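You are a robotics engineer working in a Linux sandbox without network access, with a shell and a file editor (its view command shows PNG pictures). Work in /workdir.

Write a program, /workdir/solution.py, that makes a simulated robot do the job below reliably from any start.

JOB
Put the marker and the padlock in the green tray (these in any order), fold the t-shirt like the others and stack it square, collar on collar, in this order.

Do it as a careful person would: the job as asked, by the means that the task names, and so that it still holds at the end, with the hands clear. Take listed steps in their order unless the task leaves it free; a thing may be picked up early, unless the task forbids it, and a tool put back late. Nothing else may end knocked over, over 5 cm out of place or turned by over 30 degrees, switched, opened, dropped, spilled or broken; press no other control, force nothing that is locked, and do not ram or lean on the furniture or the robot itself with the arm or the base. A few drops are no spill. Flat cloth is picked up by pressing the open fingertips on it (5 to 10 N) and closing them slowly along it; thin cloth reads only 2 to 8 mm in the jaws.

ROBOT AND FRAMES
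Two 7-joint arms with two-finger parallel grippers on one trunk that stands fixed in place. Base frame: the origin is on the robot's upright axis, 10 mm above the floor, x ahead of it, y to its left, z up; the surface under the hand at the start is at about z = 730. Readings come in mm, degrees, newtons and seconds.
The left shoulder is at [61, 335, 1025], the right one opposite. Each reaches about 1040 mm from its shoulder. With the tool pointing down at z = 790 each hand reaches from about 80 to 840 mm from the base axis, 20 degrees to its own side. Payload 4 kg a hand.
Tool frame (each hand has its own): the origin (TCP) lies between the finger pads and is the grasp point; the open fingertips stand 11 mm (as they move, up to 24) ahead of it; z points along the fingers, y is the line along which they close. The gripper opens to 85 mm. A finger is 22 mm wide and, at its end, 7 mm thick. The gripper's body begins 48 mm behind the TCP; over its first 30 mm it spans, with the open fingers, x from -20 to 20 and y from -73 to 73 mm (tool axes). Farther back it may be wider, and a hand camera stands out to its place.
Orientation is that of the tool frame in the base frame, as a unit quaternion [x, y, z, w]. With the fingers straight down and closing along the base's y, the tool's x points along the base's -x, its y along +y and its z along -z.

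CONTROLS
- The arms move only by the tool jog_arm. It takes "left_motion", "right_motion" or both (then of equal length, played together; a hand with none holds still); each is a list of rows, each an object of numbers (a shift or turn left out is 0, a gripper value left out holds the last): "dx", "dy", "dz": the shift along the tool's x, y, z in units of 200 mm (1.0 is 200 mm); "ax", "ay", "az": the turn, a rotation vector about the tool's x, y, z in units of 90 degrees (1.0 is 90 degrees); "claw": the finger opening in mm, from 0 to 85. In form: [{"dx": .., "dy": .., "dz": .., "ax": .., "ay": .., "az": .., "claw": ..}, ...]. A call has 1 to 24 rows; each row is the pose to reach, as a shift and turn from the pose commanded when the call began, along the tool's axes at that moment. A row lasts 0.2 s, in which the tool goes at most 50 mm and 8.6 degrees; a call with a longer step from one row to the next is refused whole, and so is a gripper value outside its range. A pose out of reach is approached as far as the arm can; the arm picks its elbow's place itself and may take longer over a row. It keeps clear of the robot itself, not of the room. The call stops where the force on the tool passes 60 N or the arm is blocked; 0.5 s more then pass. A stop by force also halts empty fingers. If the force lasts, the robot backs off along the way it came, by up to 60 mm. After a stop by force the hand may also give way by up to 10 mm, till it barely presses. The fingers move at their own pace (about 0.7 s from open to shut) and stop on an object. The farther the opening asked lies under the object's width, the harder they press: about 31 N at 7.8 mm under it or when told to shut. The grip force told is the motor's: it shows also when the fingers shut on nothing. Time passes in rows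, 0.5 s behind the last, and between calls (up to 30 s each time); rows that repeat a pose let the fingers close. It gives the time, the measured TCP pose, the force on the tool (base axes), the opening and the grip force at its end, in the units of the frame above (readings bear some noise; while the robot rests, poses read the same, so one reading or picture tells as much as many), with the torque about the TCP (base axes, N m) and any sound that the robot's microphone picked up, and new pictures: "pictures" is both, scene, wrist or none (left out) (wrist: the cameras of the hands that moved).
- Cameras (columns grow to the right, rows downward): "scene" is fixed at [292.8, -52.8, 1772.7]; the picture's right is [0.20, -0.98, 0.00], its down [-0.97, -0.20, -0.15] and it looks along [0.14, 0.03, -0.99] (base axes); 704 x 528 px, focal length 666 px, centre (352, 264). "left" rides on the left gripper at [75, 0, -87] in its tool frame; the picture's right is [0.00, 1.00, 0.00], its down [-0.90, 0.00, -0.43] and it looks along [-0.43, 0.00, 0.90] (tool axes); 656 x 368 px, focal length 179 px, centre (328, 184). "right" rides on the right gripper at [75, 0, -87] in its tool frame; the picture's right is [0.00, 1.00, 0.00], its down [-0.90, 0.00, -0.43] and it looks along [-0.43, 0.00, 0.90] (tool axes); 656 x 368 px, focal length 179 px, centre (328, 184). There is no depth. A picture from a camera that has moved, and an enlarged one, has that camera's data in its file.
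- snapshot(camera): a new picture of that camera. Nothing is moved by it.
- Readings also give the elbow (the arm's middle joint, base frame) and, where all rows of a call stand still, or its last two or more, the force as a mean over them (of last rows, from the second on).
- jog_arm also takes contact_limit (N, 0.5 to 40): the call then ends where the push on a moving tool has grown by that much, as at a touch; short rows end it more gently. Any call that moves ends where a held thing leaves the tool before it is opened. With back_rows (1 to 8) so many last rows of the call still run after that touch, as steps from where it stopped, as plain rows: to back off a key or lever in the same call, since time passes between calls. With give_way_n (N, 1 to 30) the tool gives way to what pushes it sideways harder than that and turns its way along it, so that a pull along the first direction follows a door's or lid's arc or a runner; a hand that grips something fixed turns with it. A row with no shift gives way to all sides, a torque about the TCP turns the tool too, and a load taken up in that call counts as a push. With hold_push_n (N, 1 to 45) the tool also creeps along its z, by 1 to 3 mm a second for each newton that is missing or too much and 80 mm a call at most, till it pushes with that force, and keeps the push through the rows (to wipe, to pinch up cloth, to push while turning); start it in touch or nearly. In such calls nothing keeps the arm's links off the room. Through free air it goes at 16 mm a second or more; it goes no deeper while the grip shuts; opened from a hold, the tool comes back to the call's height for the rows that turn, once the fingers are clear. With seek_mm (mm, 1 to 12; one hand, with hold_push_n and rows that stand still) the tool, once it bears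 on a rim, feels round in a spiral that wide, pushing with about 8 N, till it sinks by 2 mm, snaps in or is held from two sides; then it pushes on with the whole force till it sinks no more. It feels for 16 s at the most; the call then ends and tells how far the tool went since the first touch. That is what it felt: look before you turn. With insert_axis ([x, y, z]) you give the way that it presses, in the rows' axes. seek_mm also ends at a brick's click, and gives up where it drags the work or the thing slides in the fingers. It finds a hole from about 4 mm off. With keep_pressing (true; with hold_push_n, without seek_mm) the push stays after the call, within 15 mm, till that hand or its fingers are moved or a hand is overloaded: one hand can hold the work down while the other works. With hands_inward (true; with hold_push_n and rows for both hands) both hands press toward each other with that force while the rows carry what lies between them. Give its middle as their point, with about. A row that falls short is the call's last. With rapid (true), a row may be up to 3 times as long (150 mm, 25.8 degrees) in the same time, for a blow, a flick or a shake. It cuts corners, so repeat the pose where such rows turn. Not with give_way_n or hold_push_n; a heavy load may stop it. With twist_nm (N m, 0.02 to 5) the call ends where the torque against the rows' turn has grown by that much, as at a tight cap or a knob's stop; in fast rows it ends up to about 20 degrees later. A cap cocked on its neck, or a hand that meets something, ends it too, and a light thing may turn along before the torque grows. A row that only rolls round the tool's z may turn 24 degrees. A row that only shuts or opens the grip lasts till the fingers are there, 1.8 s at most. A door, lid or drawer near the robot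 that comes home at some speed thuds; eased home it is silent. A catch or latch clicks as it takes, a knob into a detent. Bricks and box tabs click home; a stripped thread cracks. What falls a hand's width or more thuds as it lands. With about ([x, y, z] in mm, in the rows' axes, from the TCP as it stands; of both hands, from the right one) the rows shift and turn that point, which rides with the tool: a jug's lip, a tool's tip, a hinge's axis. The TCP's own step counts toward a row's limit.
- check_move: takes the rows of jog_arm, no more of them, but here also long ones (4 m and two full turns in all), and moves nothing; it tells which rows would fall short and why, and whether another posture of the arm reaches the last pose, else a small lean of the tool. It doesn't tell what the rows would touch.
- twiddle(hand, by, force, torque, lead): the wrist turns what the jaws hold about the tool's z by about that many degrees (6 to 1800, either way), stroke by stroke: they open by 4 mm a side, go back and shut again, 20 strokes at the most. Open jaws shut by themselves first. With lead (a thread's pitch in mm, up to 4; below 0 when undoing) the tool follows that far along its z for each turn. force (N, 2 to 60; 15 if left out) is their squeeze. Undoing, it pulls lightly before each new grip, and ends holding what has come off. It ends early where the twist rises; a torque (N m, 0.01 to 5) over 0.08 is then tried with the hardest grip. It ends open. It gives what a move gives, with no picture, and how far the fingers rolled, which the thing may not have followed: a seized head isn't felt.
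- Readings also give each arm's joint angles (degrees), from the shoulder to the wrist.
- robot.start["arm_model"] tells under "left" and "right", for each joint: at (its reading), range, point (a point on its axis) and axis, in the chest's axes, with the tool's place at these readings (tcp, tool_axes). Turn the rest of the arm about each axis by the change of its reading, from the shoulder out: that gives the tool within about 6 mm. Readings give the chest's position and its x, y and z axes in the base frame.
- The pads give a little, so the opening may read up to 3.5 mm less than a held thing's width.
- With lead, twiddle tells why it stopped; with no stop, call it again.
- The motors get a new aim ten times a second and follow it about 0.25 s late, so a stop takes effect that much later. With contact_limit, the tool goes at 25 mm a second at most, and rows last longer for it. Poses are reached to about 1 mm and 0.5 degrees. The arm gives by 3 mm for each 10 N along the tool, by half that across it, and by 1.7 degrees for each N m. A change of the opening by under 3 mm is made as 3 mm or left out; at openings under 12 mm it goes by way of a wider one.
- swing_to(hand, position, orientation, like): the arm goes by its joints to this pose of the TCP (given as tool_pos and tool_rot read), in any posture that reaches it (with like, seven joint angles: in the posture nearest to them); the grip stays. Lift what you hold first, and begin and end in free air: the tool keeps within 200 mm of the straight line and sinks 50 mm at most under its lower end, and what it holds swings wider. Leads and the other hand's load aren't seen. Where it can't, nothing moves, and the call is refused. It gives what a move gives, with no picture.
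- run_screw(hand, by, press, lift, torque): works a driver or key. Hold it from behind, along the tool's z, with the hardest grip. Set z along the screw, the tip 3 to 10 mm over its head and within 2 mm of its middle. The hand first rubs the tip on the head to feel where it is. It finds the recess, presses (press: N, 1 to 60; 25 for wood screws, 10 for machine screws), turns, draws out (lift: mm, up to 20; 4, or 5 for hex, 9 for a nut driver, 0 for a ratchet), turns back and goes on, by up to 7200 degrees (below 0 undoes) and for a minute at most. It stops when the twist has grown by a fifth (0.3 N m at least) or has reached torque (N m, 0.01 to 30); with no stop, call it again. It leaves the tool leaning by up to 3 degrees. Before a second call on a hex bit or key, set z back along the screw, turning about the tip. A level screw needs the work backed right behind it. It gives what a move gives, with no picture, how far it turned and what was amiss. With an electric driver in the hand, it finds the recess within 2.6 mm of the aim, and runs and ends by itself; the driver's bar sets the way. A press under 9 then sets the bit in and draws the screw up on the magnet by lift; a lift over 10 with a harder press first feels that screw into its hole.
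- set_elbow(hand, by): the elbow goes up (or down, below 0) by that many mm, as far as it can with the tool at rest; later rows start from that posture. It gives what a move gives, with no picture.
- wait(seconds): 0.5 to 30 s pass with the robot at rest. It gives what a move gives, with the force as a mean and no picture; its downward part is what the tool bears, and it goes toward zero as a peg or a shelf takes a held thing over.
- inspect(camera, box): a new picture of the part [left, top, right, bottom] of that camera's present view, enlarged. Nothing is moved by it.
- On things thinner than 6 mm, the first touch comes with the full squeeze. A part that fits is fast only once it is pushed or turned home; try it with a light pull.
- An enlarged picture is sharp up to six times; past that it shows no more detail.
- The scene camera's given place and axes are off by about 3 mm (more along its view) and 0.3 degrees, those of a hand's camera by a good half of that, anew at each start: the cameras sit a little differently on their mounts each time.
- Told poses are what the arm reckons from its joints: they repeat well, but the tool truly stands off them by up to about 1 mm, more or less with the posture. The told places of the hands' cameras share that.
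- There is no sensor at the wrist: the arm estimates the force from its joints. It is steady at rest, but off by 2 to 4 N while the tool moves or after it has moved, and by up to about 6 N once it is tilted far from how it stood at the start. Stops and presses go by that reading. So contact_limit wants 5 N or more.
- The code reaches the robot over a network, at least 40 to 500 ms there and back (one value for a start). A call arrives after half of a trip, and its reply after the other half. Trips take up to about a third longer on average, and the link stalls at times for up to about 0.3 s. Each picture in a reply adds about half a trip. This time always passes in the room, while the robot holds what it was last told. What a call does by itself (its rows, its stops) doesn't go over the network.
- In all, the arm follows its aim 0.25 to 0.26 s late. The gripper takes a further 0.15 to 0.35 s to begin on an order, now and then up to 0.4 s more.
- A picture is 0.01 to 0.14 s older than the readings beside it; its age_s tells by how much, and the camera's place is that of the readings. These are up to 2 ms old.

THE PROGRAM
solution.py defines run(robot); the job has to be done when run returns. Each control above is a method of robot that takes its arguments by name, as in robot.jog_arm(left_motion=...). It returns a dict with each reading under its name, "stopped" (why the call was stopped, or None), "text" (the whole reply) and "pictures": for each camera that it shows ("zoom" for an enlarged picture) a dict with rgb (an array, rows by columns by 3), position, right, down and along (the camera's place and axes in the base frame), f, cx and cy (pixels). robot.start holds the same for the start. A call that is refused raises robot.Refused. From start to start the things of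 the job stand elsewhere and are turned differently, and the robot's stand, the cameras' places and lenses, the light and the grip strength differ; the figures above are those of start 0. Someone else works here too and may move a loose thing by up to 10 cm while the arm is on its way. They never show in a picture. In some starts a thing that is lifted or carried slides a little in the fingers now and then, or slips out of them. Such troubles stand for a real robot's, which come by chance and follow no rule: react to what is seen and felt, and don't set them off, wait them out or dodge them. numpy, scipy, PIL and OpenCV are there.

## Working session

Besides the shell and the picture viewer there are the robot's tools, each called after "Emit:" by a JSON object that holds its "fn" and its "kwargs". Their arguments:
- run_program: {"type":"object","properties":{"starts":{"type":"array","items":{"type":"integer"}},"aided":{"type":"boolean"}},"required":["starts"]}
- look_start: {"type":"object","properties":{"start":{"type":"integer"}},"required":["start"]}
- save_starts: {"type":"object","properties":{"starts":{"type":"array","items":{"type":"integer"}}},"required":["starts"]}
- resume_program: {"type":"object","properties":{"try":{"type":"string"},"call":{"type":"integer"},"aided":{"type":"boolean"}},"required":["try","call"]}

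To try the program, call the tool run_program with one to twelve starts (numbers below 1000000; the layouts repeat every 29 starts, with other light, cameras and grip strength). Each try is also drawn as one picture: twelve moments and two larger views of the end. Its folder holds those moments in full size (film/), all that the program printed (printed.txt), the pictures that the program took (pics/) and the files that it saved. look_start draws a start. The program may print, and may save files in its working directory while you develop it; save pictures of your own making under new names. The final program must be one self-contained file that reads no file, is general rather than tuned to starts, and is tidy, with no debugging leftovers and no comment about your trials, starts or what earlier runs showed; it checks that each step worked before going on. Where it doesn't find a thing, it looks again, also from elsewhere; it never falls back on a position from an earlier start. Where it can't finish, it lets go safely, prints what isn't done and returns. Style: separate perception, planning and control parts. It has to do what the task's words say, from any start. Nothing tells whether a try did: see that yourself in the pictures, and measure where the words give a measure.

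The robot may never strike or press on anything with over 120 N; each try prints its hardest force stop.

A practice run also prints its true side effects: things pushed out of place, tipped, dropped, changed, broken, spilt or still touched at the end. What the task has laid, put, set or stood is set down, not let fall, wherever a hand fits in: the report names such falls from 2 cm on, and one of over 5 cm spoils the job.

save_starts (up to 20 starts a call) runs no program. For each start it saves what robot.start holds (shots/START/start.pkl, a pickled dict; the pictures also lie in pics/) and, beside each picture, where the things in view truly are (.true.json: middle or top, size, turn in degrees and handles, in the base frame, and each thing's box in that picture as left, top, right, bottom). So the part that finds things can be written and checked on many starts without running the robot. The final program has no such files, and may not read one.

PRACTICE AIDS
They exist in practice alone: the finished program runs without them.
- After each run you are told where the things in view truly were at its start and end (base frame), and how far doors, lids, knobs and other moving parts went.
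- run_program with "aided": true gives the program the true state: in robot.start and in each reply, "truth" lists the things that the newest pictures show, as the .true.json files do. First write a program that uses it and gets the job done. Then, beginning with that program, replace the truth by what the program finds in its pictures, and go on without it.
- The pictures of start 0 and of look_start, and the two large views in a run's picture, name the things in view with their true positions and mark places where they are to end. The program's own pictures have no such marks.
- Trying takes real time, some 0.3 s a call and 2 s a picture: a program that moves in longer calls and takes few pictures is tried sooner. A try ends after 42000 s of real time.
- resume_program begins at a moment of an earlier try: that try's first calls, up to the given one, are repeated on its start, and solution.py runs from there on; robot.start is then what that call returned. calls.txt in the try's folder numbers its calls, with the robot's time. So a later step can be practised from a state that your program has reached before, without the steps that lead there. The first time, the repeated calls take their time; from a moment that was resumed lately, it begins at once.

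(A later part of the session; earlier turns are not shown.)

```bash
cd /workdir && cat -n dev/src/30_planning.py; cat dev/ed.py; cat dev/final.py
```

```text
     1	# ---------------------------------------------------------------------------------------
     2	# Planning
     3	# ---------------------------------------------------------------------------------------
     4	
     5	# `tip` is where the fingertips are when shut; an opening of None keeps the grip as it is.
     6	Pose = namedtuple("Pose", "tip rotation opening", defaults=[None])
     7	
     8	# The robot
     9	SHOULDERS = {"left": np.array([60.0, 330.0, 1025.0]), "right": np.array([60.0, -330.0, 1025.0])}
    10	TIP_AHEAD = 24.0             # from the TCP to the shut fingertips
    11	WRIST_TO_TIP = 333.5
    12	WRIST_SPAN = (258.0, 715.0)  # how near to and how far from its shoulder a wrist can be
    13	EASY_REACH = 930.0           # from a shoulder to the fingertips
    14	PINCH_REACH = 1018.0
    15	FULL_REACH = 1042.0
    16	ARM_GAP = 135.0              # the left wrist passes the right arm by this much
    17	FINGER_WIDTH = 22.0
    18	FINGER_THICKNESS = 7.0
    19	WIDE_OPEN = 85.0
    20	
    21	# The small things
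    22	PLAY = 12.0                  # between an open finger and the thing
    23	TRAY_RIM = 30.0
    24	CARRY_HEIGHT = 45.0
    25	CORNERS = np.array([[-1, -1, 1, 1], [-1, 1, -1, 1]])
    26	
    27	# The side folds. A crease rolls and takes up cloth, so each hand aims off by its creep.
    28	SIDE_CREEP = {"left": 4.0, "right": 21.0}
    29	TURN_CREEP = {"left": 23.0, "right": 13.0}
    30	TRAIL = 85.0                 # the hoisted crease leads the cloth on the table by this much
    31	FLAP_EDGE = -68.0            # about where the edge of that cloth then lies, to the left of the strip's site
    32	FLAP_GRIP = 0.3              # it slides as the shirt is laid back, and keeps this share of its offset from there
    33	SPREADING = 8.0              # the strip widens by about this much when it is stacked
    34	
    35	# The waist fold. The hands pinch this share of the width left of the middle, so that the tucked sides hang straight.
    36	WAIST_GRIP = {"left": 0.29, "right": -0.22}
    37	WAIST_OPENING = 64.0
    38	CLAMP = 14.0                 # pinched cloth is held this far behind the fingertips
    39	CUP = 15.0                   # the hands turn against each other, so that the hanging cloth bows and does not pleat
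    40	DRAW = 40.0                  # the collar lands this much too far and is drawn taut
    41	SKEW = -2.5                  # the hanging shoulders turn and drift to the left,
    42	DRIFT = -9.0                 # so they are aimed off by this angle and this shift
    43	COLLAR_SHARE = 0.5           # a collar that is off the middle is brought this far onto the pile's, the edges yield
    44	
    45	
    46	def tool(heading, lean=0.0):
    47	    """Fingers down and closing across `heading`; they lean toward it, and the camera is on that side."""
    48	    return Rotation.from_euler("ZYZ", [heading, 180 - lean, 180], degrees=True)
    49	
    50	
    51	def wrist(tip, rotation):
    52	    return tip - rotation.apply(UP * WRIST_TO_TIP)
    53	
    54	
    55	def reachable(hand, tip, rotation, opening=None):
    56	    """The pose at `tip` whose tool is tilted from `rotation` just as far as the arm's reach asks."""
    57	    ray = tip - SHOULDERS[hand]
    58	    fingers, distance = rotation.apply(UP), np.linalg.norm(ray)
    59	    angle = np.degrees(np.arccos(fingers @ ray / distance))
    60	    cosines = (distance ** 2 + WRIST_TO_TIP ** 2 - np.square(WRIST_SPAN)) / (2 * distance * WRIST_TO_TIP)
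    61	    allowed = np.clip(angle, *np.degrees(np.arccos(np.clip(cosines, -1, 1))))
    62	    return Pose(tip, turn(np.cross(fingers, ray), angle - allowed) * rotation, opening)
    63	
    64	
    65	def shifted(pose, shift, opening=None):
    66	    return Pose(pose.tip + shift, pose.rotation, opening)
    67	
    68	
    69	def overreach(hand, tip, reach):
    70	    return max(np.linalg.norm(tip - SHOULDERS[hand]) - reach, 0.0)
    71	
    72	
    73	def leaning(hand, tip, heading, least_lean=0.0):
    74	    """The pose at `tip` with both fingertips level, leaning toward `heading` as far as the reach asks."""
    75	    if overreach(hand, tip, WRIST_SPAN[1] + WRIST_TO_TIP):
    76	        raise Trouble(f"the {hand} hand cannot reach the cloth")
    77	    for lean in np.arange(least_lean, 66.0):
    78	        if not overreach(hand, wrist(tip, tool(heading, lean)), WRIST_SPAN[1] - 5):
    79	            break
    80	    return Pose(tip, tool(heading, lean))
    81	
    82	
    83	def above(pose, height, opening=None):
    84	    """The pose raised so that the lowest corner of the fingertips is `height` over its tip."""
    85	    return shifted(pose, UP * (height + abs(pose.rotation.as_matrix()[2, 0]) * FINGER_WIDTH / 2), opening)
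    86	
    87	
    88	def viewpoint(hand, point, height=340.0, heading=0.0):
    89	    """A pose from which the hand's camera sees the table round `point` clear of the fingers."""
    90	    for lean in range(0, 50, 2):
    91	        tip = Frame(point, heading)(-30 - height * np.tan(np.radians(lean)), 0, height)
    92	        pose = reachable(hand, tip, tool(heading, lean), WIDE_OPEN)
    93	        if not overreach(hand, wrist(tip, tool(heading, lean)), WRIST_SPAN[1] + 40):
    94	            break
    95	    return pose
    96	
    97	
    98	def survey_poses(x, aside):
    99	    """Viewpoints of both hands, each over its own half of the table, `x` ahead of the robot."""
   100	    return {hand: viewpoint(hand, np.array([x, y + aside, TABLE_HEIGHTS.mean()]))
   101	            for hand, y in zip(HANDS, (120, -400))}
   102	
   103	
   104	def in_line(hand, pose):
   105	    """Turns a nearly stretched hand into its arm's direction, since its wrist would flip over if bent sideways."""
   106	    ray = pose.tip - SHOULDERS[hand]
   107	    sideways = nearest_angle(bearing(ray) - bearing(pose.rotation.apply(UP)), 0, 360)
   108	    share = np.interp(np.linalg.norm(ray), [PINCH_REACH - 30, PINCH_REACH - 5], [0, 1])
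   109	    return pose._replace(rotation=turn(UP, share * sideways) * pose.rotation)
   110	
   111	
   112	def both_hands(left, right):
   113	    """Reachable poses for both hands, the left one tilted so that its wrist passes the right arm."""
   114	    right = reachable("right", *in_line("right", right))
   115	    right_arm = Frame(SHOULDERS["right"], bearing(wrist(right.tip, right.rotation) - SHOULDERS["right"]))
   116	    gap = right_arm.local(wrist(left.tip, left.rotation))[1]
   117	    tilt = np.degrees(max(ARM_GAP - gap, 0) / WRIST_TO_TIP)
   118	    return reachable("left", left.tip, turn(right_arm.ahead, -tilt) * left.rotation, left.opening), right
   119	
   120	
   121	def as_ways(pairs):
   122	    return dict(zip(HANDS, map(list, zip(*(both_hands(*pair) for pair in pairs)))))
   123	
   124	
   125	def grip_pose(place, grip_at, heading, height, opening=None):
   126	    """The left hand over a thing that lies in the frame `place`."""
   127	    return reachable("left", place(grip_at, 0, height), tool(heading), opening)
   128	
   129	
   130	def touched_height(pose, opening):
   131	    """The height of what the open fingertips of an upright hand rest on; they draw back as they open."""
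   132	    return pose.tip[2] + np.interp(opening, [0, 42, 64, WIDE_OPEN], [0, 2, 6, 13])
   133	
   134	
   135	def share_over_tray(tray, thing, place):
   136	    """How much of the thing's length lies over the tray, from 0 to 1."""
   137	    return contains(tray, place(np.linspace(-0.5, 0.5, 9) * thing.length, 0)).mean()
   138	
   139	
   140	def berth(tray, thing, other):
   141	    """Where the thing's middle is to lie: toward the tray's corner that is farthest from the other thing."""
   142	    points = [tray.frame(u * thing.berth[0], v * thing.berth[1]) for u in (1, -1) for v in (1, -1)]
   143	    return max(points, key=lambda point: np.linalg.norm(point - other.origin))
   144	
   145	
   146	def backdrop(tray, goal):
   147	    """Where a hand on its way to the frame `goal` has the tray's bare floor behind all that it holds."""
   148	    u, v, _ = goal.local(tray.frame.origin)
   149	    return Frame(goal(u - 0.3 * tray.length, v - np.sign(v) * 0.3 * tray.width), goal.yaw)
   150	
   151	
   152	def tray_shift_needed(tray, thing, place):
   153	    """The shift that takes the tray's wall from under the open fingers as they come down beside a thing."""
   154	    half = np.array([tray.length, tray.width]) / 2
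   155	    grip = tray.frame.local(place(thing.grip_at, 0))[:2]
   156	    axis = np.argmax(np.abs(grip) - half)
   157	    side = np.sign(grip[axis])
   158	    fingers = place(thing.grip_at + CORNERS[0] * FINGER_WIDTH / 2,
   159	                    CORNERS[1] * (thing.width / 2 + PLAY + FINGER_THICKNESS))
   160	    overlap = half[axis] - np.min(side * tray.frame.local(fingers)[:, axis])
   161	    if overlap < -2 or abs(grip[axis]) < half[axis]:
   162	        return np.zeros(3)
   163	    return -side * tray.frame.axes[axis] * (overlap + 8)
   164	
   165	
   166	def nudge_poses(tray, shift):
   167	    """Where the left fingertips start and end that push the tray from inside, just under its rim."""
   168	    way = unit(shift)
   169	    wall = np.abs(tray.frame.axes[:2] @ way) @ [tray.length / 2, tray.width / 2] - FINGER_WIDTH / 2 - 2
   170	    touch = tray.frame(0, 0, TRAY_RIM - 7) + way * wall
   171	    return [reachable("left", tip, tool(tray.frame.yaw + 90), 8) for tip in (touch - way * 20, touch + shift)]
   172	
   173	
   174	def stroke_poses(pose, anchor, gaps):
   175	    """The hand with each of these openings, shifted so that its finger toward `anchor`, if any, stays put."""
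   176	    closing = pose.rotation.apply([0, 1, 0])
   177	    closing *= np.sign(closing @ anchor)
   178	    return [shifted(pose, closing * (max(gaps[0], 4) - max(gap, 4)) / 2, gap) for gap in gaps]
   179	
   180	
   181	def side_fold_grips(shirt, inward):
   182	    """The left hem corner and the left cuff."""
   183	    frame = shirt.frame
   184	    corner, cuff = frame(32, shirt.width / 2 - 25 - inward), frame(*(shirt.cuff - [8, 37 + inward]))
   185	    return {"left": leaning("left", corner, frame.yaw), "right": leaning("right", cuff, frame.yaw + 32)}
   186	
   187	
   188	def side_fold_ways(shirt, held, width):
   189	    """The rising and the falling half of the arcs that carry the held side over a crease at half the folded `width`."""
   190	    frame, pairs = shirt.frame, []
   191	    for share in np.arange(1, 19) / 18:
   192	        arc = np.array([np.cos(np.pi * share), np.sin(np.pi * share)])
   193	        arc /= np.linalg.norm(arc, 1.5)
   194	        pair = []
   195	        for hand, heading in zip(HANDS, (0, 32 - 45 * share)):
   196	            u, v, _ = frame.local(held[hand].tip)
   197	            crease = width / 2 + SIDE_CREEP[hand]
   198	            tip = frame(u, crease + (v - crease) * arc[0], 0.95 * (v - crease) * arc[1])
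   199	            pair.append(above(leaning(hand, tip, frame.yaw + heading), 3 + 12 * share))
   200	        pairs.append(pair)
   201	    return as_ways(pairs[:9]), as_ways(pairs[9:])
   202	
   203	
   204	def shoulder_station(shirt):
   205	    """How far from the hem the right hand takes the first crease: at the shoulder, or as near to it as it reaches."""
   206	    u = shirt.length - 62
   207	    return u - overreach("right", shirt.frame(u, shirt.width / 4), PINCH_REACH)
   208	
   209	
   210	def crease_grips(shirt, crease):
   211	    """Both ends of the first crease, which runs along v = crease(u)."""
   212	    frame = shirt.frame
   213	    hem, shoulder = (frame(u, crease(u) - 10) for u in (30, shoulder_station(shirt)))
   214	    heading = (frame.yaw + bearing(shoulder - SHOULDERS["right"])) / 2
   215	    return {"left": leaning("left", hem, frame.yaw), "right": in_line("right", leaning("right", shoulder, heading))}
   216	
   217	
   218	def strip_site(shirt, tray, width):
   219	    """Where the strip is to lie, beside the tray and between the arms: a frame in its left hem corner."""
   220	    frame = Frame(shirt.frame(-5, width / 2), min(shirt.frame.yaw, -4))
   221	    corners = tray.frame(CORNERS[0] * tray.length / 2, CORNERS[1] * tray.width / 2)
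   222	    between_arms = SHOULDERS["right"][1] + 85 + width - frame.origin[1]
   223	    site = Frame(frame(0, min(frame.local(corners)[:, 1].min() - 25, between_arms)), frame.yaw)
   224	    return Frame(site(-overreach("right", site(shoulder_station(shirt), TRAIL, width), PINCH_REACH), 0), site.yaw)
   225	
   226	
   227	def hoist_ways(shirt, held, site, width):
   228	    """Lifts the crease and draws the shirt to the left till only its right side lies on the table."""
   229	    start, span = held["left"].tip, held["right"].tip - held["left"].tip
   230	    top = site(shirt.frame.local(start)[0], TRAIL, width + 5)
   231	    swing, pairs = site.yaw - bearing(span), []
   232	    for share in np.arange(1, 15) / 14:
   233	        tip = start + (top - start) * [share ** 1.5, share ** 1.5, 1 - (1 - share) ** 1.5]
   234	        twist = turn(UP, swing * share ** 1.5)
   235	        pairs.append((Pose(tip, twist * held["left"].rotation),
   236	                      Pose(tip + twist.apply(span), twist * held["right"].rotation)))
   237	    return as_ways(pairs)
   238	
   239	
   240	def second_crease(shirt, crease, edge, width):
   241	    """The line v(u) over the site that leaves `width` of cloth up to the first crease; `edge` is that of the flap."""
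   242	    return FLAP_EDGE + FLAP_GRIP * (edge - FLAP_EDGE) + shirt.width / 2 + crease(shirt.length / 5) - width
   243	
   244	
   245	def turn_over_ways(site, fold, held, grips, width):
   246	    """Lays the hanging shirt back over its right side, with the new crease along v = fold(u) over `site`."""
   247	    pairs = []
   248	    for share in np.linspace(0, 1, 13):
   249	        height, pair = np.interp(share, [0, 0.85, 1], [width, 35, 14]), []
   250	        for hand, tilt in zip(HANDS, (0, 35)):
   251	            u = site.local(held[hand].tip)[0]
   252	            tip = site(u, fold(u) - (width + TURN_CREEP[hand]) * share)
   253	            pair.append(above(Pose(tip, turn(site.ahead, tilt * share) * grips[hand]), height))
   254	        pairs.append(pair)
   255	    return as_ways(pairs)
   256	
   257	
   258	def waist_grips(strip, waist, outward):
   259	    """Two places across the strip, `waist` from its middle, where a tucked side lies under the front."""
   260	    frame = strip.frame
   261	    left, right = (WAIST_GRIP[hand] * strip.width for hand in HANDS)
   262	    return {"left": leaning("left", frame(waist, left + outward), frame.yaw - 90, least_lean=22),
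   263	            "right": leaning("right", frame(waist, right - outward), frame.yaw - 90)}
   264	
   265	
   266	def laying_track(pile, drop, draw):
   267	    """(u, h) over the pile for hands from which cloth hangs by `drop`: it lands `draw` too far and is drawn taut."""
   268	    share = np.linspace(0, 1, 21)
   269	    to_go = (drop + draw) * (1 - (share + ease(share)) / 2)
   270	    return np.c_[pile.length / 2 + 2 - drop + to_go, np.interp(to_go, [0, 45, drop + draw], [12, 32, drop + 14])]
   271	
   272	
   273	def left_reach(pile, drop, draw, slide=0.0):
   274	    """How far from its shoulder the left hand starts to lay cloth on the pile, once that is slid to the left."""
   275	    u, h = laying_track(pile, drop, draw)[0]
   276	    v = WAIST_GRIP["left"] * pile.width + DRIFT + slide
   277	    return np.linalg.norm(pile.frame(u, v, h) - SHOULDERS["left"]) + CLAMP
   278	
   279	
   280	def slide_needed(pile, strip):
   281	    """How far the pile has to come toward the strip for the left hand to reach well over its far end."""
   282	    gap = pile.frame.local(strip.frame(np.array([-strip.length / 2, 0]), -strip.width / 2))[:, 1].min() - pile.width / 2
   283	    slides = [0.0, *np.arange(25.0, gap - 40, 5.0)]
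   284	    return min(slides, key=lambda slide: max(left_reach(pile, strip.length / 2 - 20, DRAW, slide), EASY_REACH))
   285	
   286	
   287	def push_poses(pile, table, shift):
   288	    """The way of two fingertips that push the pile by the foot of its left or right side."""
   289	    edge = -np.sign(shift @ pile.frame.left) * (pile.width / 2 + FINGER_WIDTH / 2 + 2)
   290	    touch, poses = pile.frame(8, edge, table - pile.frame.origin[2]), []
   291	    for tip in np.linspace(touch - 30 * unit(shift), touch + shift, 6):
   292	        pose = reachable("right", tip, tool(pile.frame.yaw - 90))
   293	        poses.append(above(pose, 32 * abs(pose.rotation.as_matrix()[2, 1]), 64))
   294	    return poses
   295	
   296	
   297	def stacking_ways(held, strip, pile, drop):
   298	    """The ways that lift the strip by its waist, carry it over the pile and lay it down."""
   299	    clamps = {hand: strip.frame.local(pose.tip - pose.rotation.apply(UP * CLAMP)) for hand, pose in held.items()}
   300	    waist, _, level = np.mean(list(clamps.values()), 0)
   301	    start = strip.frame(waist, 0, level)
   302	
   303	    def pair(middle, aligned, right_tilt, cupped):
   304	        yaw_change = (pile.frame.yaw + SKEW - strip.frame.yaw) * aligned
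   305	        frame, poses = Frame(middle, strip.frame.yaw + yaw_change), []
   306	        for hand, tilt, cup in zip(HANDS, (0, right_tilt), (CUP, -CUP)):
   307	            rotation = turn(frame.left, -tilt) * turn(UP, yaw_change + cup * cupped) * held[hand].rotation
   308	            clamp = frame(0, clamps[hand][1])
   309	            rotation = reachable(hand, clamp + unit(clamp - SHOULDERS[hand]) * CLAMP, rotation).rotation
   310	            poses.append(above(Pose(clamp + rotation.apply(UP * CLAMP), rotation), 0))
   311	        return poses
   312	
   313	    draw = min(np.arange(DRAW, -20, -5), key=lambda draw: max(left_reach(pile, drop, draw), FULL_REACH))
   314	    along, heights = laying_track(pile, drop, draw).T
   315	    aim = DRIFT - COLLAR_SHARE * strip.collar
   316	    track = pile.frame(along, np.interp(along, [along[-1], 0], [0, aim]), heights + CLAMP)
   317	    top = np.array([*start[:2], track[0][2] + 15])
   318	    lift = [pair(start + (top - start) * ease(share), 0, 0, min(2 * share, 1)) for share in np.arange(1, 17) / 16]
   319	    carry = [pair(top + (track[0] - top) * ease(share), ease(share), 20 * share, 1) for share in np.arange(1, 19) / 18]
   320	    lay = [pair(point, 1, 20 + 15 * share, min(2.5 * (1 - share), 1))
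   321	           for share, point in zip(np.linspace(0, 1, len(track)), track)]
   322	    return as_ways(lift), as_ways(carry), as_ways(lay[1:])
   323	
   324	
   325	def release_ways(held, sweep, clearances=(0, 0)):
   326	    """The fingers open, rise by their clearance, brush the bit that they held over along `sweep`, and leave."""
   327	    steps = [(0, 0, 0), (0.05, 0.3, 0), (0.2, 0.9, 0), (0.45, 1, 0), (0.75, 1, 2), (1, 1, 10), (1, 0, 50), (1, 0, 90)]
   328	    return as_ways([[shifted(held[hand], sweep * swept + UP * (clearance * cleared + rise), 26)
   329	                     for hand, clearance in zip(HANDS, clearances)] for swept, cleared, rise in steps])
   330	
   331	
def edit(name,*pairs):
    p='/workdir/dev/src/'+name;s=open(p).read()
    for x in pairs:
        if len(x)==2:
            assert s.count(x[0])==1,(s.count(x[0]),x[0]);s=s.replace(*x)
        else:
            a=s.index(x[0]);b=s.index(x[1],a) if x[1] else len(s);s=s[:a]+x[2]+s[b:]
    open(p,'w').write(s)
import glob,ast,re,builtins
src=''.join(open(f).read() for f in sorted(glob.glob('dev/src/*.py')) if '05_' not in f)
src=''.join(l for l in src.splitlines(True) if '#DBG' not in l).replace('say(','print(')
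open('solution.py','w').write(src)
t=ast.parse(src)
stored={n.id for n in ast.walk(t) if isinstance(n,ast.Name) and not isinstance(n.ctx,ast.Load)}|{n.name for n in ast.walk(t) if isinstance(n,(ast.FunctionDef,ast.ClassDef,ast.ExceptHandler))}|{n.arg for n in ast.walk(t) if isinstance(n,ast.arg)}|{n.asname or n.name for n in ast.walk(t) if isinstance(n,ast.alias)}
used={n.id for n in ast.walk(t) if isinstance(n,ast.Name) and isinstance(n.ctx,ast.Load)}
attrs={n.attr for n in ast.walk(t) if isinstance(n,ast.Attribute)}
print('undefined',used-stored-set(dir(builtins)));print('unused',stored-used-attrs)
print(len(src.splitlines()),'lines; long:',[(i+1,len(l)) for i,l in enumerate(src.splitlines()) if len(l)>120])
```

```bash
cd /workdir && cat -n dev/src/00_head.py dev/src/10_geometry.py dev/src/20_perception.py
```

```text
     1	"""Put the marker and the padlock in the tray, then fold the t-shirt and stack it on its pile.
     2	
     3	The shirt lies face down, the pile lies face up, and all collars point away from the robot.
     4	So the shirt is folded in three two-handed moves:
     5	  1. its left side is folded in;
     6	  2. it is lifted by that crease and turned over onto its right side, which leaves a
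     7	     face-up strip with both sides tucked under;
     8	  3. the strip is lifted by its middle, so that it hangs doubled, and is laid on the pile.
     9	For the last move the pile is slid into the reach of both hands, and afterwards slid back.
    10	
    11	Parts: geometry, perception (pictures to places), planning (places to poses), control
    12	(poses to robot calls) and the job itself. Units are mm, degrees and newtons.
    13	"""
    14	from collections import namedtuple
    15	from contextlib import suppress
    16	
    17	import cv2
    18	import numpy as np
    19	from scipy.spatial.transform import Rotation
    20	
    21	HANDS = ("left", "right")
    22	UP = np.array([0.0, 0.0, 1.0])
    23	
    24	
    25	class Trouble(Exception):
    26	    """A step did not work; the message tells what was seen or felt."""
    27	
    28	
    29	class NotSeen(Trouble):
    30	    """The pictures do not show what was looked for."""
    31	
    32	
    33	class Slipped(Trouble):
    34	    """What a hand held has left its fingers."""
    35	
    36	
    37	class FellShort(Trouble):
    38	    """An arm did not get to the pose that was asked."""
    39	
    40	
    41	# ---------------------------------------------------------------------------------------
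    42	# Geometry
    43	# ---------------------------------------------------------------------------------------
    44	
    45	def unit(vector):
    46	    return np.asarray(vector, float) / np.linalg.norm(vector)
    47	
    48	
    49	def bearing(vector):
    50	    return float(np.degrees(np.arctan2(vector[1], vector[0])))
    51	
    52	
    53	def nearest_angle(angle, wanted, period):
    54	    """The angle that equals `angle` up to whole periods and is nearest to `wanted`."""
    55	    return wanted + (angle - wanted + period / 2) % period - period / 2
    56	
    57	
    58	def turn(axis, degrees):
    59	    return Rotation.from_rotvec(unit(axis) * degrees, degrees=True)
    60	
    61	
    62	def ease(share):
    63	    return share * share * (3 - 2 * share)
    64	
    65	
    66	class Frame:
    67	    """A level frame: u runs along its yaw, v to the left of that and h up."""
    68	
    69	    def __init__(self, origin, yaw=0.0):
    70	        self.origin, self.yaw = np.array(origin, float), float(yaw)
    71	        self.axes = turn(UP, yaw).as_matrix().T
    72	        self.ahead, self.left = self.axes[:2]
    73	
    74	    def __call__(self, u, v, h=0.0):
    75	        return self.origin + np.stack(np.broadcast_arrays(u, v, h), -1) @ self.axes
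    76	
    77	    def local(self, points):
    78	        return (np.asarray(points) - self.origin) @ self.axes.T
    79	
    80	
    81	# ---------------------------------------------------------------------------------------
    82	# Perception
    83	# ---------------------------------------------------------------------------------------
    84	
    85	# The frame of a Box lies in its middle, with u along its length.
    86	Box = namedtuple("Box", "frame length width")
    87	# The frame of a Shirt lies in the middle of its hem, with u toward the collar.
    88	Shirt = namedtuple("Shirt", "frame length width cuff")
    89	# A Strip is the box round the shirt with both sides folded; its collar lies that far left of its middle line.
    90	Strip = namedtuple("Strip", "frame length width collar")
    91	
    92	WORKSPACE = ((130, 1200), (-1100, 700))
    93	TABLE_HEIGHTS = np.arange(700.0, 781.0)
    94	CELL = 2.0
    95	GOOD_MATCH = 0.5
    96	PILE_SWELL = 8.0                     # the pile's highest part stands this far over the print on it
    97	BEIGE = np.array([1.04, 1.0, 0.89])  # the table and the walls, which are the brightest things in view
    98	
    99	
   100	def contains(box, points):
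   101	    return np.all(np.abs(box.frame.local(points)[..., :2]) < [box.length / 2, box.width / 2], axis=-1)
   102	
   103	
   104	def raster(frame, u_range, v_range, cell=CELL):
   105	    """Points of a level grid; rows run along u and columns along v."""
   106	    return frame(*np.meshgrid(np.arange(*u_range, cell), np.arange(*v_range, cell), indexing="ij"))
   107	
   108	
   109	def sample(picture, image, points):
   110	    """Values of a wrist picture's `image` at a grid of points, and where the hand leaves them in view."""
   111	    rays = points - np.array(picture["position"])
   112	    depth = np.maximum(rays @ np.array(picture["along"]), 1e-3)
   113	    col = picture["cx"] + picture["f"] * (rays @ np.array(picture["right"])) / depth
   114	    row = picture["cy"] + picture["f"] * (rays @ np.array(picture["down"])) / depth
   115	    across, below = (col - picture["cx"]) / picture["f"], (row - picture["cy"]) / picture["f"]
   116	    between_fingers = (np.abs(across) < picture["opening"] / 250 - 0.04) & (below < 0.5)
   117	    behind_hand = (below > 0.08) & (np.abs(across) < 0.6 + 1.2 * below) & ~between_fingers
   118	    inside = (col > 1) & (col < image.shape[1] - 1) & (row > 1) & (row < image.shape[0] - 1)
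   119	    values = cv2.remap(image.astype(np.float32), (col - 0.5).astype(np.float32),
   120	                       (row - 0.5).astype(np.float32), cv2.INTER_LINEAR)
   121	    return values, inside & ~behind_hand
   122	
   123	
   124	def softened(picture):
   125	    return cv2.GaussianBlur(np.asarray(picture["rgb"], np.float32), (0, 0), 0.6)
   126	
   127	
   128	def channels(picture):
   129	    """Red, green and blue without the camera's colour cast."""
   130	    image = softened(picture)
   131	    pixels = image[::4, ::4].reshape(-1, 3) + 1
   132	    pixels = pixels[pixels.max(1) < 252]
   133	    bright = pixels[pixels[:, 0] >= np.percentile(pixels[:, 0], 93)]
   134	    gains = BEIGE / np.median(bright / bright[:, 1:2], 0)
   135	    return cv2.split(np.minimum(image * np.float32(gains / gains.min()), 255))
   136	
   137	
   138	def blueness(picture):
   139	    """How much of each pixel is blue cloth. Colour tells the inside, the sharper red channel the edge."""
   140	    red, _, blue = channels(picture)
   141	    inside = (blue - red - 4 > 0.06 * (blue + red)).astype(np.float32)
   142	    window = np.ones((7, 7))
   143	    light, dark = cv2.dilate(red, window), cv2.erode(red, window)
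   144	    edge = (light - red) / np.maximum(light - dark, 0.4 * light + 1)
   145	    return np.maximum(inside, cv2.dilate(inside, window) * edge)
   146	
   147	
   148	def greenness(picture):
   149	    red, green, blue = channels(picture)
   150	    other = np.maximum(red, blue)
   151	    return np.clip(0.5 + 6 * ((green - other - 2) / (green + other + 10) - 0.04), 0, 1)
   152	
   153	
   154	def blue_green_or_dark(picture):
   155	    red, _, blue = channels(picture)
   156	    return (blue > 1.25 * red) | (greenness(picture) > 0.5) | (red < 60)
   157	
   158	
   159	def outlines(pictures, colour, heights, least_area):
   160	    """Outlines, largest first, of what has the colour at all these heights. Near pictures count most."""
   161	    points = raster(Frame([0, 0, heights[0]]), *WORKSPACE)
   162	    votes = np.zeros(points.shape[:2])
   163	    for picture in pictures:
   164	        image = colour(picture)
   165	        values, seen = zip(*(sample(picture, image, points + UP * (h - heights[0])) for h in heights))
   166	        nearness = 400 / np.linalg.norm(points - np.array(picture["position"]), axis=-1)
   167	        votes += np.all(seen, 0) * nearness ** 8 * (np.min(values, 0) - 0.5)
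   168	    mask = cv2.morphologyEx((votes > 0).astype(np.uint8), cv2.MORPH_OPEN, np.ones((3, 3)))
   169	    contours = cv2.findContours(mask, cv2.RETR_EXTERNAL, cv2.CHAIN_APPROX_NONE)[0]
   170	    return [points[c[:, 0, 1], c[:, 0, 0]] for c in sorted(contours, key=cv2.contourArea, reverse=True)
   171	            if cv2.contourArea(c) * CELL ** 2 > least_area]
   172	
   173	
   174	def stereo_height(pictures, points, heights):
   175	    """The height at which the pictures agree best on where the cloth is blue."""
   176	    images = [blueness(picture) for picture in pictures]
   177	
   178	    def disagreement(height):
   179	        level = points * [1, 1, 0] + UP * height
   180	        values, seen = map(np.array, zip(*(sample(p, i, level) for p, i in zip(pictures, images))))
   181	        mean = (values * seen).sum(0) / np.maximum(seen.sum(0), 1)
   182	        return (seen * (values - mean) ** 2).sum() / max(np.maximum(seen.sum(0) - 1, 0).sum(), 1)
   183	
   184	    return float(min(heights, key=disagreement))
   185	
   186	
   187	def side_lines(local, u_from, u_to):
   188	    """Lines v(u) along the left and the right side of an outline that is given in a frame."""
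   189	    stations, left, right = [], [], []
   190	    for u in np.arange(u_from, u_to, 8.0):
   191	        across = local[np.abs(local[:, 0] - u) < 2 * CELL, 1]
   192	        if len(across) > 1:
   193	            stations.append(u)
   194	            left.append(across.max())
   195	            right.append(across.min())
   196	    if len(stations) < 5:
   197	        raise NotSeen("the cloth shows no straight sides")
   198	    stations = np.array(stations)
   199	    first, second = np.triu_indices(len(stations), 1)
   200	    lines = []
   201	    for side in map(np.array, (left, right)):
   202	        slope = np.median((side[second] - side[first]) / (stations[second] - stations[first]))
   203	        lines.append(np.polynomial.Polynomial([np.median(side - slope * stations), slope]))
   204	    return lines
   205	
   206	
   207	def fit_box(outline, yaw, straight=(0.06, 0.8)):
   208	    """The box round a garment that lies roughly along `yaw`; its sides are straight over that share of its length."""
   209	    frame = Frame(outline.mean(0), yaw)
   210	    for _ in range(3):
   211	        local = frame.local(outline)
   212	        near, far = local[:, 0].min(), local[:, 0].max()
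   213	        left, right = side_lines(local, *(near + share * (far - near) for share in straight))
   214	        axis = (left + right) / 2
   215	        width = (left - right)(near + np.mean(straight) * (far - near))
   216	        near = side_lines(local[:, 1::-1], axis(near) - 0.4 * width, axis(near) + 0.4 * width)[1](axis(near))
   217	        middle = (near + far) / 2
   218	        frame = Frame(frame(middle, axis(middle)), frame.yaw + bearing([1, axis(1) - axis(0)]))
   219	    return Box(frame, far - near, width)
   220	
   221	
   222	def find_garments(pictures, height):
   223	    """Outlines of the spread shirt and of the pile."""
   224	    found = outlines(pictures, blueness, [height], 50000)
   225	    if len(found) < 2:
   226	        raise NotSeen("the t-shirt and its pile are not both in view")
   227	    return found[:2]
   228	
   229	
   230	def find_table_height(pictures):
   231	    rim = find_garments(pictures, TABLE_HEIGHTS.mean())[0][::3]
   232	    outward = rim - rim.mean(0)
   233	    outward /= np.linalg.norm(outward, axis=1, keepdims=True)
   234	    band = rim[:, None] + outward[:, None] * np.arange(-30, 21, CELL)[:, None]
   235	    return stereo_height(pictures, band, TABLE_HEIGHTS) - 1.5
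   236	
   237	
   238	def find_shirt(pictures, table):
   239	    outline = find_garments(pictures, table + 1.5)[0]
   240	    box = fit_box(outline, 0.0, (0.1, 0.5))
   241	    frame = Frame(box.frame(-box.length / 2, 0, -1.5), box.frame.yaw)
   242	    local = frame.local(outline)
   243	    return Shirt(frame, box.length, box.width, local[local[:, 1] > local[:, 1].max() - CELL].mean(0)[:2])
   244	
   245	
   246	def find_pile(pictures, rough, table):
   247	    """The top of the pile, which was last seen as the box `rough`."""
   248	    print_area = raster(rough.frame, rough.length * np.array([-0.4, 0.3]), rough.width * np.array([-0.33, 0.33]))
   249	    top = stereo_height(pictures, print_area, table + np.arange(5.0, 90.0))
   250	    box = fit_box(outline_near(pictures, top, rough.frame.origin), rough.frame.yaw)
   251	    return box._replace(frame=Frame(box.frame(0, 0, PILE_SWELL), box.frame.yaw))
   252	
   253	
   254	def outline_near(pictures, height, point):
   255	    found = outlines(pictures, blueness, [height], 50000)
   256	    if not found:
   257	        raise NotSeen("no garment is in view")
   258	    return min(found, key=lambda outline: np.linalg.norm(outline.mean(0) - point))
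   259	
   260	
   261	def cloth_lies_at(pictures, point):
   262	    return any(cv2.pointPolygonTest(outline[:, :2].astype(np.float32), tuple(point[:2]), False) > 0
   263	               for outline in outlines(pictures, blueness, [point[2]], 20000))
   264	
   265	
   266	def find_crease(pictures, shirt):
   267	    """The line v(u) along the left side of the partly folded shirt."""
   268	    outline = outline_near(pictures, shirt.frame.origin[2] + 4, shirt.frame(shirt.length / 2, 0))
   269	    return side_lines(shirt.frame.local(outline), 20, shirt.length - 60)[0]
   270	
   271	
   272	def find_flap(picture, site, width):
   273	    """The line v(u) along the right edge of what still lies on the table when the shirt hangs over `site`."""
   274	    pieces = [site.local(piece) for piece in outlines([picture], blueness, [site.origin[2] + 2], 3000)]
   275	    pieces = [piece for piece in pieces if piece[:, 1].max() > -width]
   276	    if not pieces:
   277	        raise NotSeen("the hanging t-shirt's edge is not in view")
   278	    return side_lines(np.vstack(pieces), 30, 220)[1]
   279	
   280	
   281	def find_strip(pictures, rough):
   282	    """The strip that lies about in the frame `rough`; the collar's two tips are its farthest points."""
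   283	    outline = outline_near(pictures, rough.origin[2], rough.origin)
   284	    box = fit_box(outline, rough.yaw)
   285	    u, v, _ = box.frame.local(outline).T
   286	    tips = [v[side & (u > u[side].max() - CELL)].mean() for side in (v > 0, v < 0)]
   287	    return Strip(*box, np.mean(tips))
   288	
   289	
   290	def find_stack(pictures, rough):
   291	    """The box round the stack, as wide as its outermost points lie apart, so that an overhanging shoulder counts."""
   292	    outline = outline_near(pictures, rough.origin[2], rough.origin)
   293	    box = fit_box(outline, rough.yaw)
   294	    return box._replace(width=np.ptp(box.frame.local(outline)[:, 1]))
   295	
   296	
   297	def find_tray(pictures, table):
   298	    """The tray, with u pointing to the robot's right."""
   299	    for outline in outlines(pictures, greenness, [table + 8, table + 30], 9000):
   300	        centre, (length, width), yaw = cv2.minAreaRect(outline[:, :2].astype(np.float32))
   301	        if length < width:
   302	            length, width, yaw = width, length, yaw + 90
   303	        if 150 < length < 260 and 100 < width < 180:
   304	            return Box(Frame([*centre, table], nearest_angle(yaw, -90, 180)), length, width)
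   305	    raise NotSeen("the green tray is not in view")
   306	
   307	
   308	def find_held_end(picture, tip, ahead):
   309	    """How far a thing that is held over the tray hides its green, from the fingertips along `ahead`."""
   310	    distances = np.arange(0.0, 131.0)
   311	    axis = tip + UP * 8 + distances[:, None, None] * ahead
   312	    green = sample(picture, greenness(picture), axis)[0].ravel() > 0.5
   313	    clear = np.convolve(green, np.ones(6), "valid") == 6
   314	    return distances[np.argmax(clear) if clear.any() else -1]
   315	
   316	
   317	def table_round(tray, shirt):
   318	    """The part of the table on which the tray stands; the spread shirt spans nearly all of its depth."""
   319	    middle = shirt.frame(shirt.length / 2, shirt.frame.local(tray.frame.origin)[1] - 20)
   320	    return Box(Frame(middle, shirt.frame.yaw), shirt.length + 76, tray.length + 340)
   321	
   322	
   323	def marker_look(u, v):
   324	    """Where a marker shows yellow, white and either of them; u points to the cap."""
   325	    cap = (u > 18) & (u < 62) & (np.abs(v) < 11)
   326	    barrel = (u > -62) & (u <= 18) & (np.abs(v) < 10)
   327	    label = (u > -45) & (u < -3) & (np.abs(v) < 6)
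   328	    return cap, barrel & ~label, label
   329	
   330	
   331	def padlock_look(u, v):
   332	    """The same for a padlock, whose brass may glint white; u points to the shackle."""
   333	    body = (u > -33) & (u < 1) & (np.abs(v) < 21)
   334	    shackle = (u >= 1) & (np.abs(np.hypot(np.maximum(u - 18, 0), v) - 12.5) < 3.5)
   335	    return np.zeros_like(body), shackle, body
   336	
   337	
   338	def stencil(look, yaw, cell):
   339	    """Weights on the yellow and white maps: a perfect match on a bare top sums to 1."""
   340	    reach = cell * np.ceil(72 / cell)
   341	    grid = raster(Frame([0, 0, 0]), (-reach, reach + cell / 2), (-reach, reach + cell / 2), cell)
   342	    local = Frame([0, 0, 0], yaw).local(grid)
   343	    yellow, white, either = look(local[..., 0], local[..., 1])
   344	    shape = yellow | white | either
   345	    gap = cv2.distanceTransform((~shape).astype(np.uint8), cv2.DIST_L2, 3) * cell
   346	    around = np.interp(gap, [0.5, 4, 10, 14], [0, 0.8, 0.8, 0])
   347	    weights = np.dstack([1.0 * (yellow | either) - white - around, 1.0 * (white | either) - yellow - around])
   348	    return cv2.GaussianBlur((weights / shape.sum()).astype(np.float32), (0, 0), 1.5 / cell)
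   349	
   350	
   351	def standing_out(values, plain, cell):
   352	    """How far logarithmic values differ from those of the bare top around them."""
   353	    values = np.where(plain, values - np.median(values[plain]), 0)
   354	    total, count = (cv2.blur(np.float32(layer), (int(240 / cell),) * 2)
   355	                    for layer in (np.clip(values, -0.15, 0.15), plain))
   356	    levels = np.clip(128 + 250 * np.where(plain, values, total / np.maximum(count, 0.01)), 0, 255).astype(np.uint8)
   357	    return plain * (values - (cv2.medianBlur(levels, int(45 / cell) * 2 + 1) - 128.0) / 250)
   358	
   359	
   360	def yellow_and_white(picture, points, on_table, cell):
   361	    """Maps of what is yellower, and of what is whiter or brighter, than the table."""
   362	    red, green, blue = cv2.split(softened(picture))
   363	    tint, seen = sample(picture, np.log((blue + 4) / (red + 4)), points)
   364	    plain = seen & on_table & (sample(picture, blue_green_or_dark(picture), points)[0] < 0.5)
   365	    if not plain.any():
   366	        return np.zeros((*plain.shape, 2), np.float32)
   367	    tint = standing_out(tint, plain, cell)
   368	    shine = standing_out(sample(picture, np.log(green + 4), points)[0], plain, cell)
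   369	    yellow = np.interp(tint, [-0.3, -0.08], [1, 0])
   370	    white = np.maximum(np.interp(tint, [0.015, 0.055], [0, 1]), np.interp(shine, [0.07, 0.15], [0, 1]) - yellow)
   371	    return np.dstack([yellow, white]).astype(np.float32)
   372	
   373	
   374	def find_thing(pictures, look, area, around, radius):
   375	    """The frame of the best match for `look` in the box `area`, within `radius` of a point, or None."""
   376	    cell, yaw_step = (1.5, 4) if radius < 200 else (2.5, 8)
   377	    span = (-radius - 72, radius + 72)
   378	    points = raster(Frame(around + UP * 11), span, span, cell)
   379	    on_table = contains(area, points)
   380	    stencils = {yaw: stencil(look, yaw, cell) for yaw in range(0, 360, yaw_step)}
   381	    best_score, best = GOOD_MATCH, None
   382	    for picture in pictures:
   383	        maps = yellow_and_white(picture, points, on_table, cell)
   384	        for yaw, weights in stencils.items():
   385	            _, score, _, (col, row) = cv2.minMaxLoc(cv2.matchTemplate(maps, weights, cv2.TM_CCORR))
   386	            if score > best_score:
   387	                half = len(weights) // 2
   388	                best_score, best = score, Frame(points[row + half, col + half] - UP * 11, yaw)
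   389	                best.score = score  #DBG
   390	    return best
   391	
   392	
```

```bash
cd /workdir && cat -n dev/src/40_control.py; cat dev/fin4.py
```

```text
     1	# ---------------------------------------------------------------------------------------
     2	# Control
     3	# ---------------------------------------------------------------------------------------
     4	
     5	class Arms:
     6	    """The robot's two arms, moved by poses in the base frame."""
     7	
     8	    MOST_ROWS = 24
     9	    ROW_TURN = 8.0
    10	    NEAR_ENOUGH = 15.0
    11	    LOST_HOLD = "left the tool"
    12	
    13	    def __init__(self, robot):
    14	        self.robot = robot
    15	        self.readings = dict(robot.start)
    16	        self.shut = dict.fromkeys(HANDS, False)
    17	        self.trail = []
    18	
    19	    def call(self, control, **arguments):
    20	        try:
    21	            reply = getattr(self.robot, control)(**arguments)
    22	        except self.robot.Refused as refusal:
    23	            raise Trouble(f"{control} was refused ({refusal})") from refusal
    24	        self.readings.update(reply)
    25	        trace(self, control, arguments, reply)  #DBG
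    26	        return reply
    27	
    28	    def pose(self, hand):
    29	        rotation = Rotation.from_quat(self.readings[f"{hand}_tool_rot"])
    30	        return Pose(np.array(self.readings[f"{hand}_tool_pos"]) + rotation.apply(UP * TIP_AHEAD), rotation)
    31	
    32	    def poses(self):
    33	        return {hand: self.pose(hand) for hand in HANDS}
    34	
    35	    def opening(self, hand):
    36	        return self.readings[f"{hand}_gripper_width"]
    37	
    38	    def holds_something(self, hand):
    39	        return self.shut[hand] and self.opening(hand) > 1
    40	
    41	    def force(self, hand):
    42	        return np.linalg.norm(self.readings[f"{hand}_contact_force"])
    43	
    44	    def distance_to(self, hand, pose):
    45	        """How far the hand is from a pose; a degree counts as 2 mm."""
    46	        now = self.pose(hand)
    47	        return max(np.linalg.norm(pose.tip - now.tip), 2 * np.degrees((now.rotation.inv() * pose.rotation).magnitude()))
    48	
    49	    def look(self, hand):
    50	        return dict(self.call("snapshot", camera=hand)["pictures"][hand], opening=self.opening(hand))
    51	
    52	    def row(self, hand, pose):
    53	        now = self.pose(hand)
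    54	        shift = pose.tip - now.tip + now.rotation.apply(UP * TIP_AHEAD) - pose.rotation.apply(UP * TIP_AHEAD)
    55	        twist = (now.rotation.inv() * pose.rotation).as_rotvec(degrees=True)
    56	        numbers = [*now.rotation.inv().apply(shift) / 200, *twist / 90]
    57	        row = dict(zip(("dx", "dy", "dz", "ax", "ay", "az"), map(float, numbers)))
    58	        return row if pose.opening is None else dict(row, claw=float(pose.opening))
    59	
    60	    def play(self, rows, **options):
    61	        """One call with one row for each pose. Returns why it was stopped, or None."""
    62	        motions = {f"{hand}_motion": [self.row(hand, pose) for pose in poses] for hand, poses in rows.items()}
    63	        for hand, poses in rows.items():
    64	            if poses[-1].opening is not None:
    65	                self.shut[hand] = poses[-1].opening == 0
    66	        return self.call("jog_arm", **motions, **options)["stopped"]
    67	
    68	    def rows_along(self, ways, pace):
    69	        """Cuts ways with equal numbers of poses into rows of at most `pace` mm, in step with each other."""
    70	        rows = {hand: [] for hand in ways}
    71	        last = {hand: self.pose(hand) for hand in ways}
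    72	        for goals in zip(*ways.values()):
    73	            legs = [(goal.tip - last[hand].tip, (last[hand].rotation.inv() * goal.rotation).as_rotvec())
    74	                    for hand, goal in zip(ways, goals)]
    75	            count = 1 + int(max(max(np.linalg.norm(shift) / pace, np.degrees(np.linalg.norm(twist)) / self.ROW_TURN)
    76	                                for shift, twist in legs))
    77	            for hand, goal, (shift, twist) in zip(ways, goals, legs):
    78	                rows[hand] += [Pose(last[hand].tip + shift * share,
    79	                                    last[hand].rotation * Rotation.from_rotvec(twist * share), goal.opening)
    80	                               for share in np.arange(1, count + 1) / count]
    81	                last[hand] = goal
    82	        return rows
    83	
    84	    def move(self, ways, pace=48.0, holding=False):
    85	        """Takes the hands through their poses, going on where a call ends early, and makes sure that they get there."""
    86	        setbacks = 0
    87	        while all(ways.values()):
    88	            rows = self.rows_along(ways, pace)
    89	            part = {hand: poses[:self.MOST_ROWS] for hand, poses in rows.items()}
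    90	            stopped = self.play(part)
    91	            distances = np.max([[self.distance_to(hand, pose) for pose in poses] for hand, poses in part.items()], 0)
    92	            arrived = distances[-1] < self.NEAR_ENOUGH
    93	            done = len(distances) if arrived else min(np.argmin(distances) + 1, len(distances) - 1)
    94	            self.trail += [self.poses() | {hand: poses[index] for hand, poses in part.items()} for index in range(done)]
    95	            if stopped and self.LOST_HOLD not in stopped:
    96	                raise Trouble(f"a move was stopped ({stopped})")
    97	            if holding and (stopped or not all(map(self.holds_something, ways))):
    98	                raise Slipped("what was held slipped out of the fingers")
    99	            setbacks += not arrived
   100	            if not arrived: log("    ! short", distances[-1], done)  #DBG
   101	            if setbacks > 3 or (not arrived and max(map(self.force, ways)) > 10):
   102	                raise FellShort(f"a hand fell {distances[-1]:.0f} mm short of its aim")
   103	            ways = {hand: poses[done:] for hand, poses in rows.items()}
   104	
   105	    def retrace(self):
   106	        """Takes both hands back along the way that they came since the last pinch."""
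   107	        self.move({hand: [poses[hand] for poses in reversed(self.trail)] for hand in HANDS})
   108	
   109	    def travel(self, poses):
   110	        """Takes empty hands to poses in free air; by the joints if rows fail or leave a wrist wound up."""
   111	        with suppress(FellShort):
   112	            self.move({hand: [pose] for hand, pose in poses.items()})
   113	        for hand, pose in poses.items():
   114	            if self.distance_to(hand, pose) > self.NEAR_ENOUGH:
   115	                self.swing(hand, pose)
   116	            elif abs(self.readings[f"{hand}_joint angles"][4]) > 90:
   117	                with suppress(Trouble):
   118	                    self.swing(hand, pose)
   119	
   120	    def swing(self, hand, pose):
   121	        """Goes to the pose by the joints, into a posture with the elbow up and the wrist in mid range."""
   122	        outward = bearing(pose.tip - SHOULDERS[hand]) * (-1 if hand == "left" else 1)
   123	        self.call("swing_to", hand=hand, like=[outward, 30, 0, 85, 0, 60, 0],
   124	                  position=(pose.tip - pose.rotation.apply(UP * TIP_AHEAD)).tolist(),
   125	                  orientation=pose.rotation.as_quat().tolist())
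   126	
   127	    def rise(self, hand, height):
   128	        if height:
   129	            self.move({hand: [shifted(self.pose(hand), UP * height)]})
   130	
   131	    def let_go(self, hand):
   132	        self.set_opening(hand, min(self.opening(hand) + 13, WIDE_OPEN), rise=2)
   133	        self.rise(hand, 70)
   134	
   135	    def touch_down(self, hand, depth):
   136	        """Lowers the hand slowly by `depth` at most. Returns whether it met something."""
   137	        steps = np.linspace(0, depth, min(int(depth / 2), self.MOST_ROWS) + 1)[1:]
   138	        return bool(self.play({hand: [shifted(self.pose(hand), -UP * step) for step in steps]}, contact_limit=7))
   139	
   140	    def set_opening(self, hand, opening, rise=0.0):
   141	        raised = shifted(self.pose(hand), UP * rise)
   142	        self.play({hand: [raised] * (rise > 0) + [raised._replace(opening=opening)] * 3})
   143	
   144	    def stroke(self, hands, anchor, gaps, push):
   145	        """Takes the fingers through these openings while they press on cloth; the one toward `anchor` stays put."""
   146	        for settling in (7, 4, 4, 4, 4):
   147	            rows = {hand: stroke_poses(self.pose(hand), anchor, np.pad(gaps, (settling, 3), "edge")) for hand in hands}
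   148	            stopped = self.play(rows, hold_push_n=push)
   149	            if not stopped:
   150	                break
   151	            if self.LOST_HOLD not in stopped:
   152	                raise Trouble(f"a pinch was stopped ({stopped})")
   153	            gaps = gaps[np.argmin(np.abs(gaps - np.mean([self.opening(hand) for hand in hands]))):]
   154	        self.play({hand: [shifted(self.pose(hand), UP * 14)] for hand in hands})
   155	
   156	    def pinch(self, grips, anchor, opening, push):
   157	        """Gathers cloth between the fingertips and lifts it a little."""
   158	        self.move({hand: [above(pose, height, opening) for height in (80, 7)] for hand, pose in grips.items()})
   159	        self.trail = []
   160	        self.stroke(grips, anchor, np.linspace(opening, 0, min(int(opening / 6), 14)), push)
   161	        self.trail = [self.poses()]
   162	
   163	    def unpinch(self, hands, anchor, opening, push):
   164	        """Spreads the gathered cloth out again."""
   165	        self.stroke(hands, anchor, np.linspace(0, opening, 9), push)
   166	
   167	
import sys,glob;sys.path[:0]=['dev','.']
from common import *
import final075 as S
from multiprocessing import Pool
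def one(run):
    cv2.setNumThreads(1)
    LL=sorted(glob.glob(run+'/pics/*_left.png'));L=LL[-1];R=sorted(glob.glob(run+'/pics/*_right.png'))
    ld=lambda f:dict(loadpic(f),opening=85)
    bf=[f for f in R if f<L];before=[ld(f) for f in bf[-2:]];after=[ld(f) for f in R if f>L][:2];sp=[ld(LL[-2]),ld(bf[-3])]
    p=before[1];o=p['position'];d=p['along']-0.5*p['down'];c=o+d*(775-o[2])/d[2]
    pile=S.find_pile(before,S.fit_box(S.outline_near(before,775,c),0),735);tab=pile.frame.origin[2]-43;f=pile.frame;o=f.origin
    c=(sp[0]['position']+sp[1]['position'])/2;c[2]=tab+5
    strip=S.find_strip(sp,S.Frame(c,-4))
    l=f.local(S.outline_near(after,o[2]+8,o));L,W=pile.length,pile.width
    u,v,_=l.T;tips=[v[s&(u>u[s].max()-2)].mean() for s in(v>0,v<0)]
    im=np.ascontiguousarray(np.hstack([ortho(after[0],o[2]+8,o,f.ahead,f.left,(-210,210),(0,190),1,False),ortho(after[1],o[2]+8,o,f.ahead,f.left,(-210,210),(-190,0),1,False)]))
    cv2.rectangle(im,(int(190-W/2),int(210-L/2)),(int(190+W/2),int(210+L/2)),(255,0,0),1);cv2.putText(im,run[5:],(4,14),0,.5,(255,0,0),1)
    return '%s strip w %.0f collar %3.0f pyaw %2.0f | over L %2.0f R %2.0f far %2.0f | collar %3.0f span %3.0f'%(run[-3:],strip.width,strip.collar,f.yaw,v.max()-W/2,-v.min()-W/2,u.max()-L/2,np.mean(tips),tips[0]-tips[1]),im
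R=Pool(4).map(one,sorted(sum([glob.glob(f'runs/{a}*') for a in sys.argv[1:]],[])))
print('\n'.join(r[0] for r in R));T=[r[1] for r in R]
while len(T)>4 and len(T)%4:T.append(T[0]*0)
cv2.imwrite('out/o.png',np.vstack([np.hstack(T[i:i+4]) for i in range(0,len(T),4)])[...,::-1])
```

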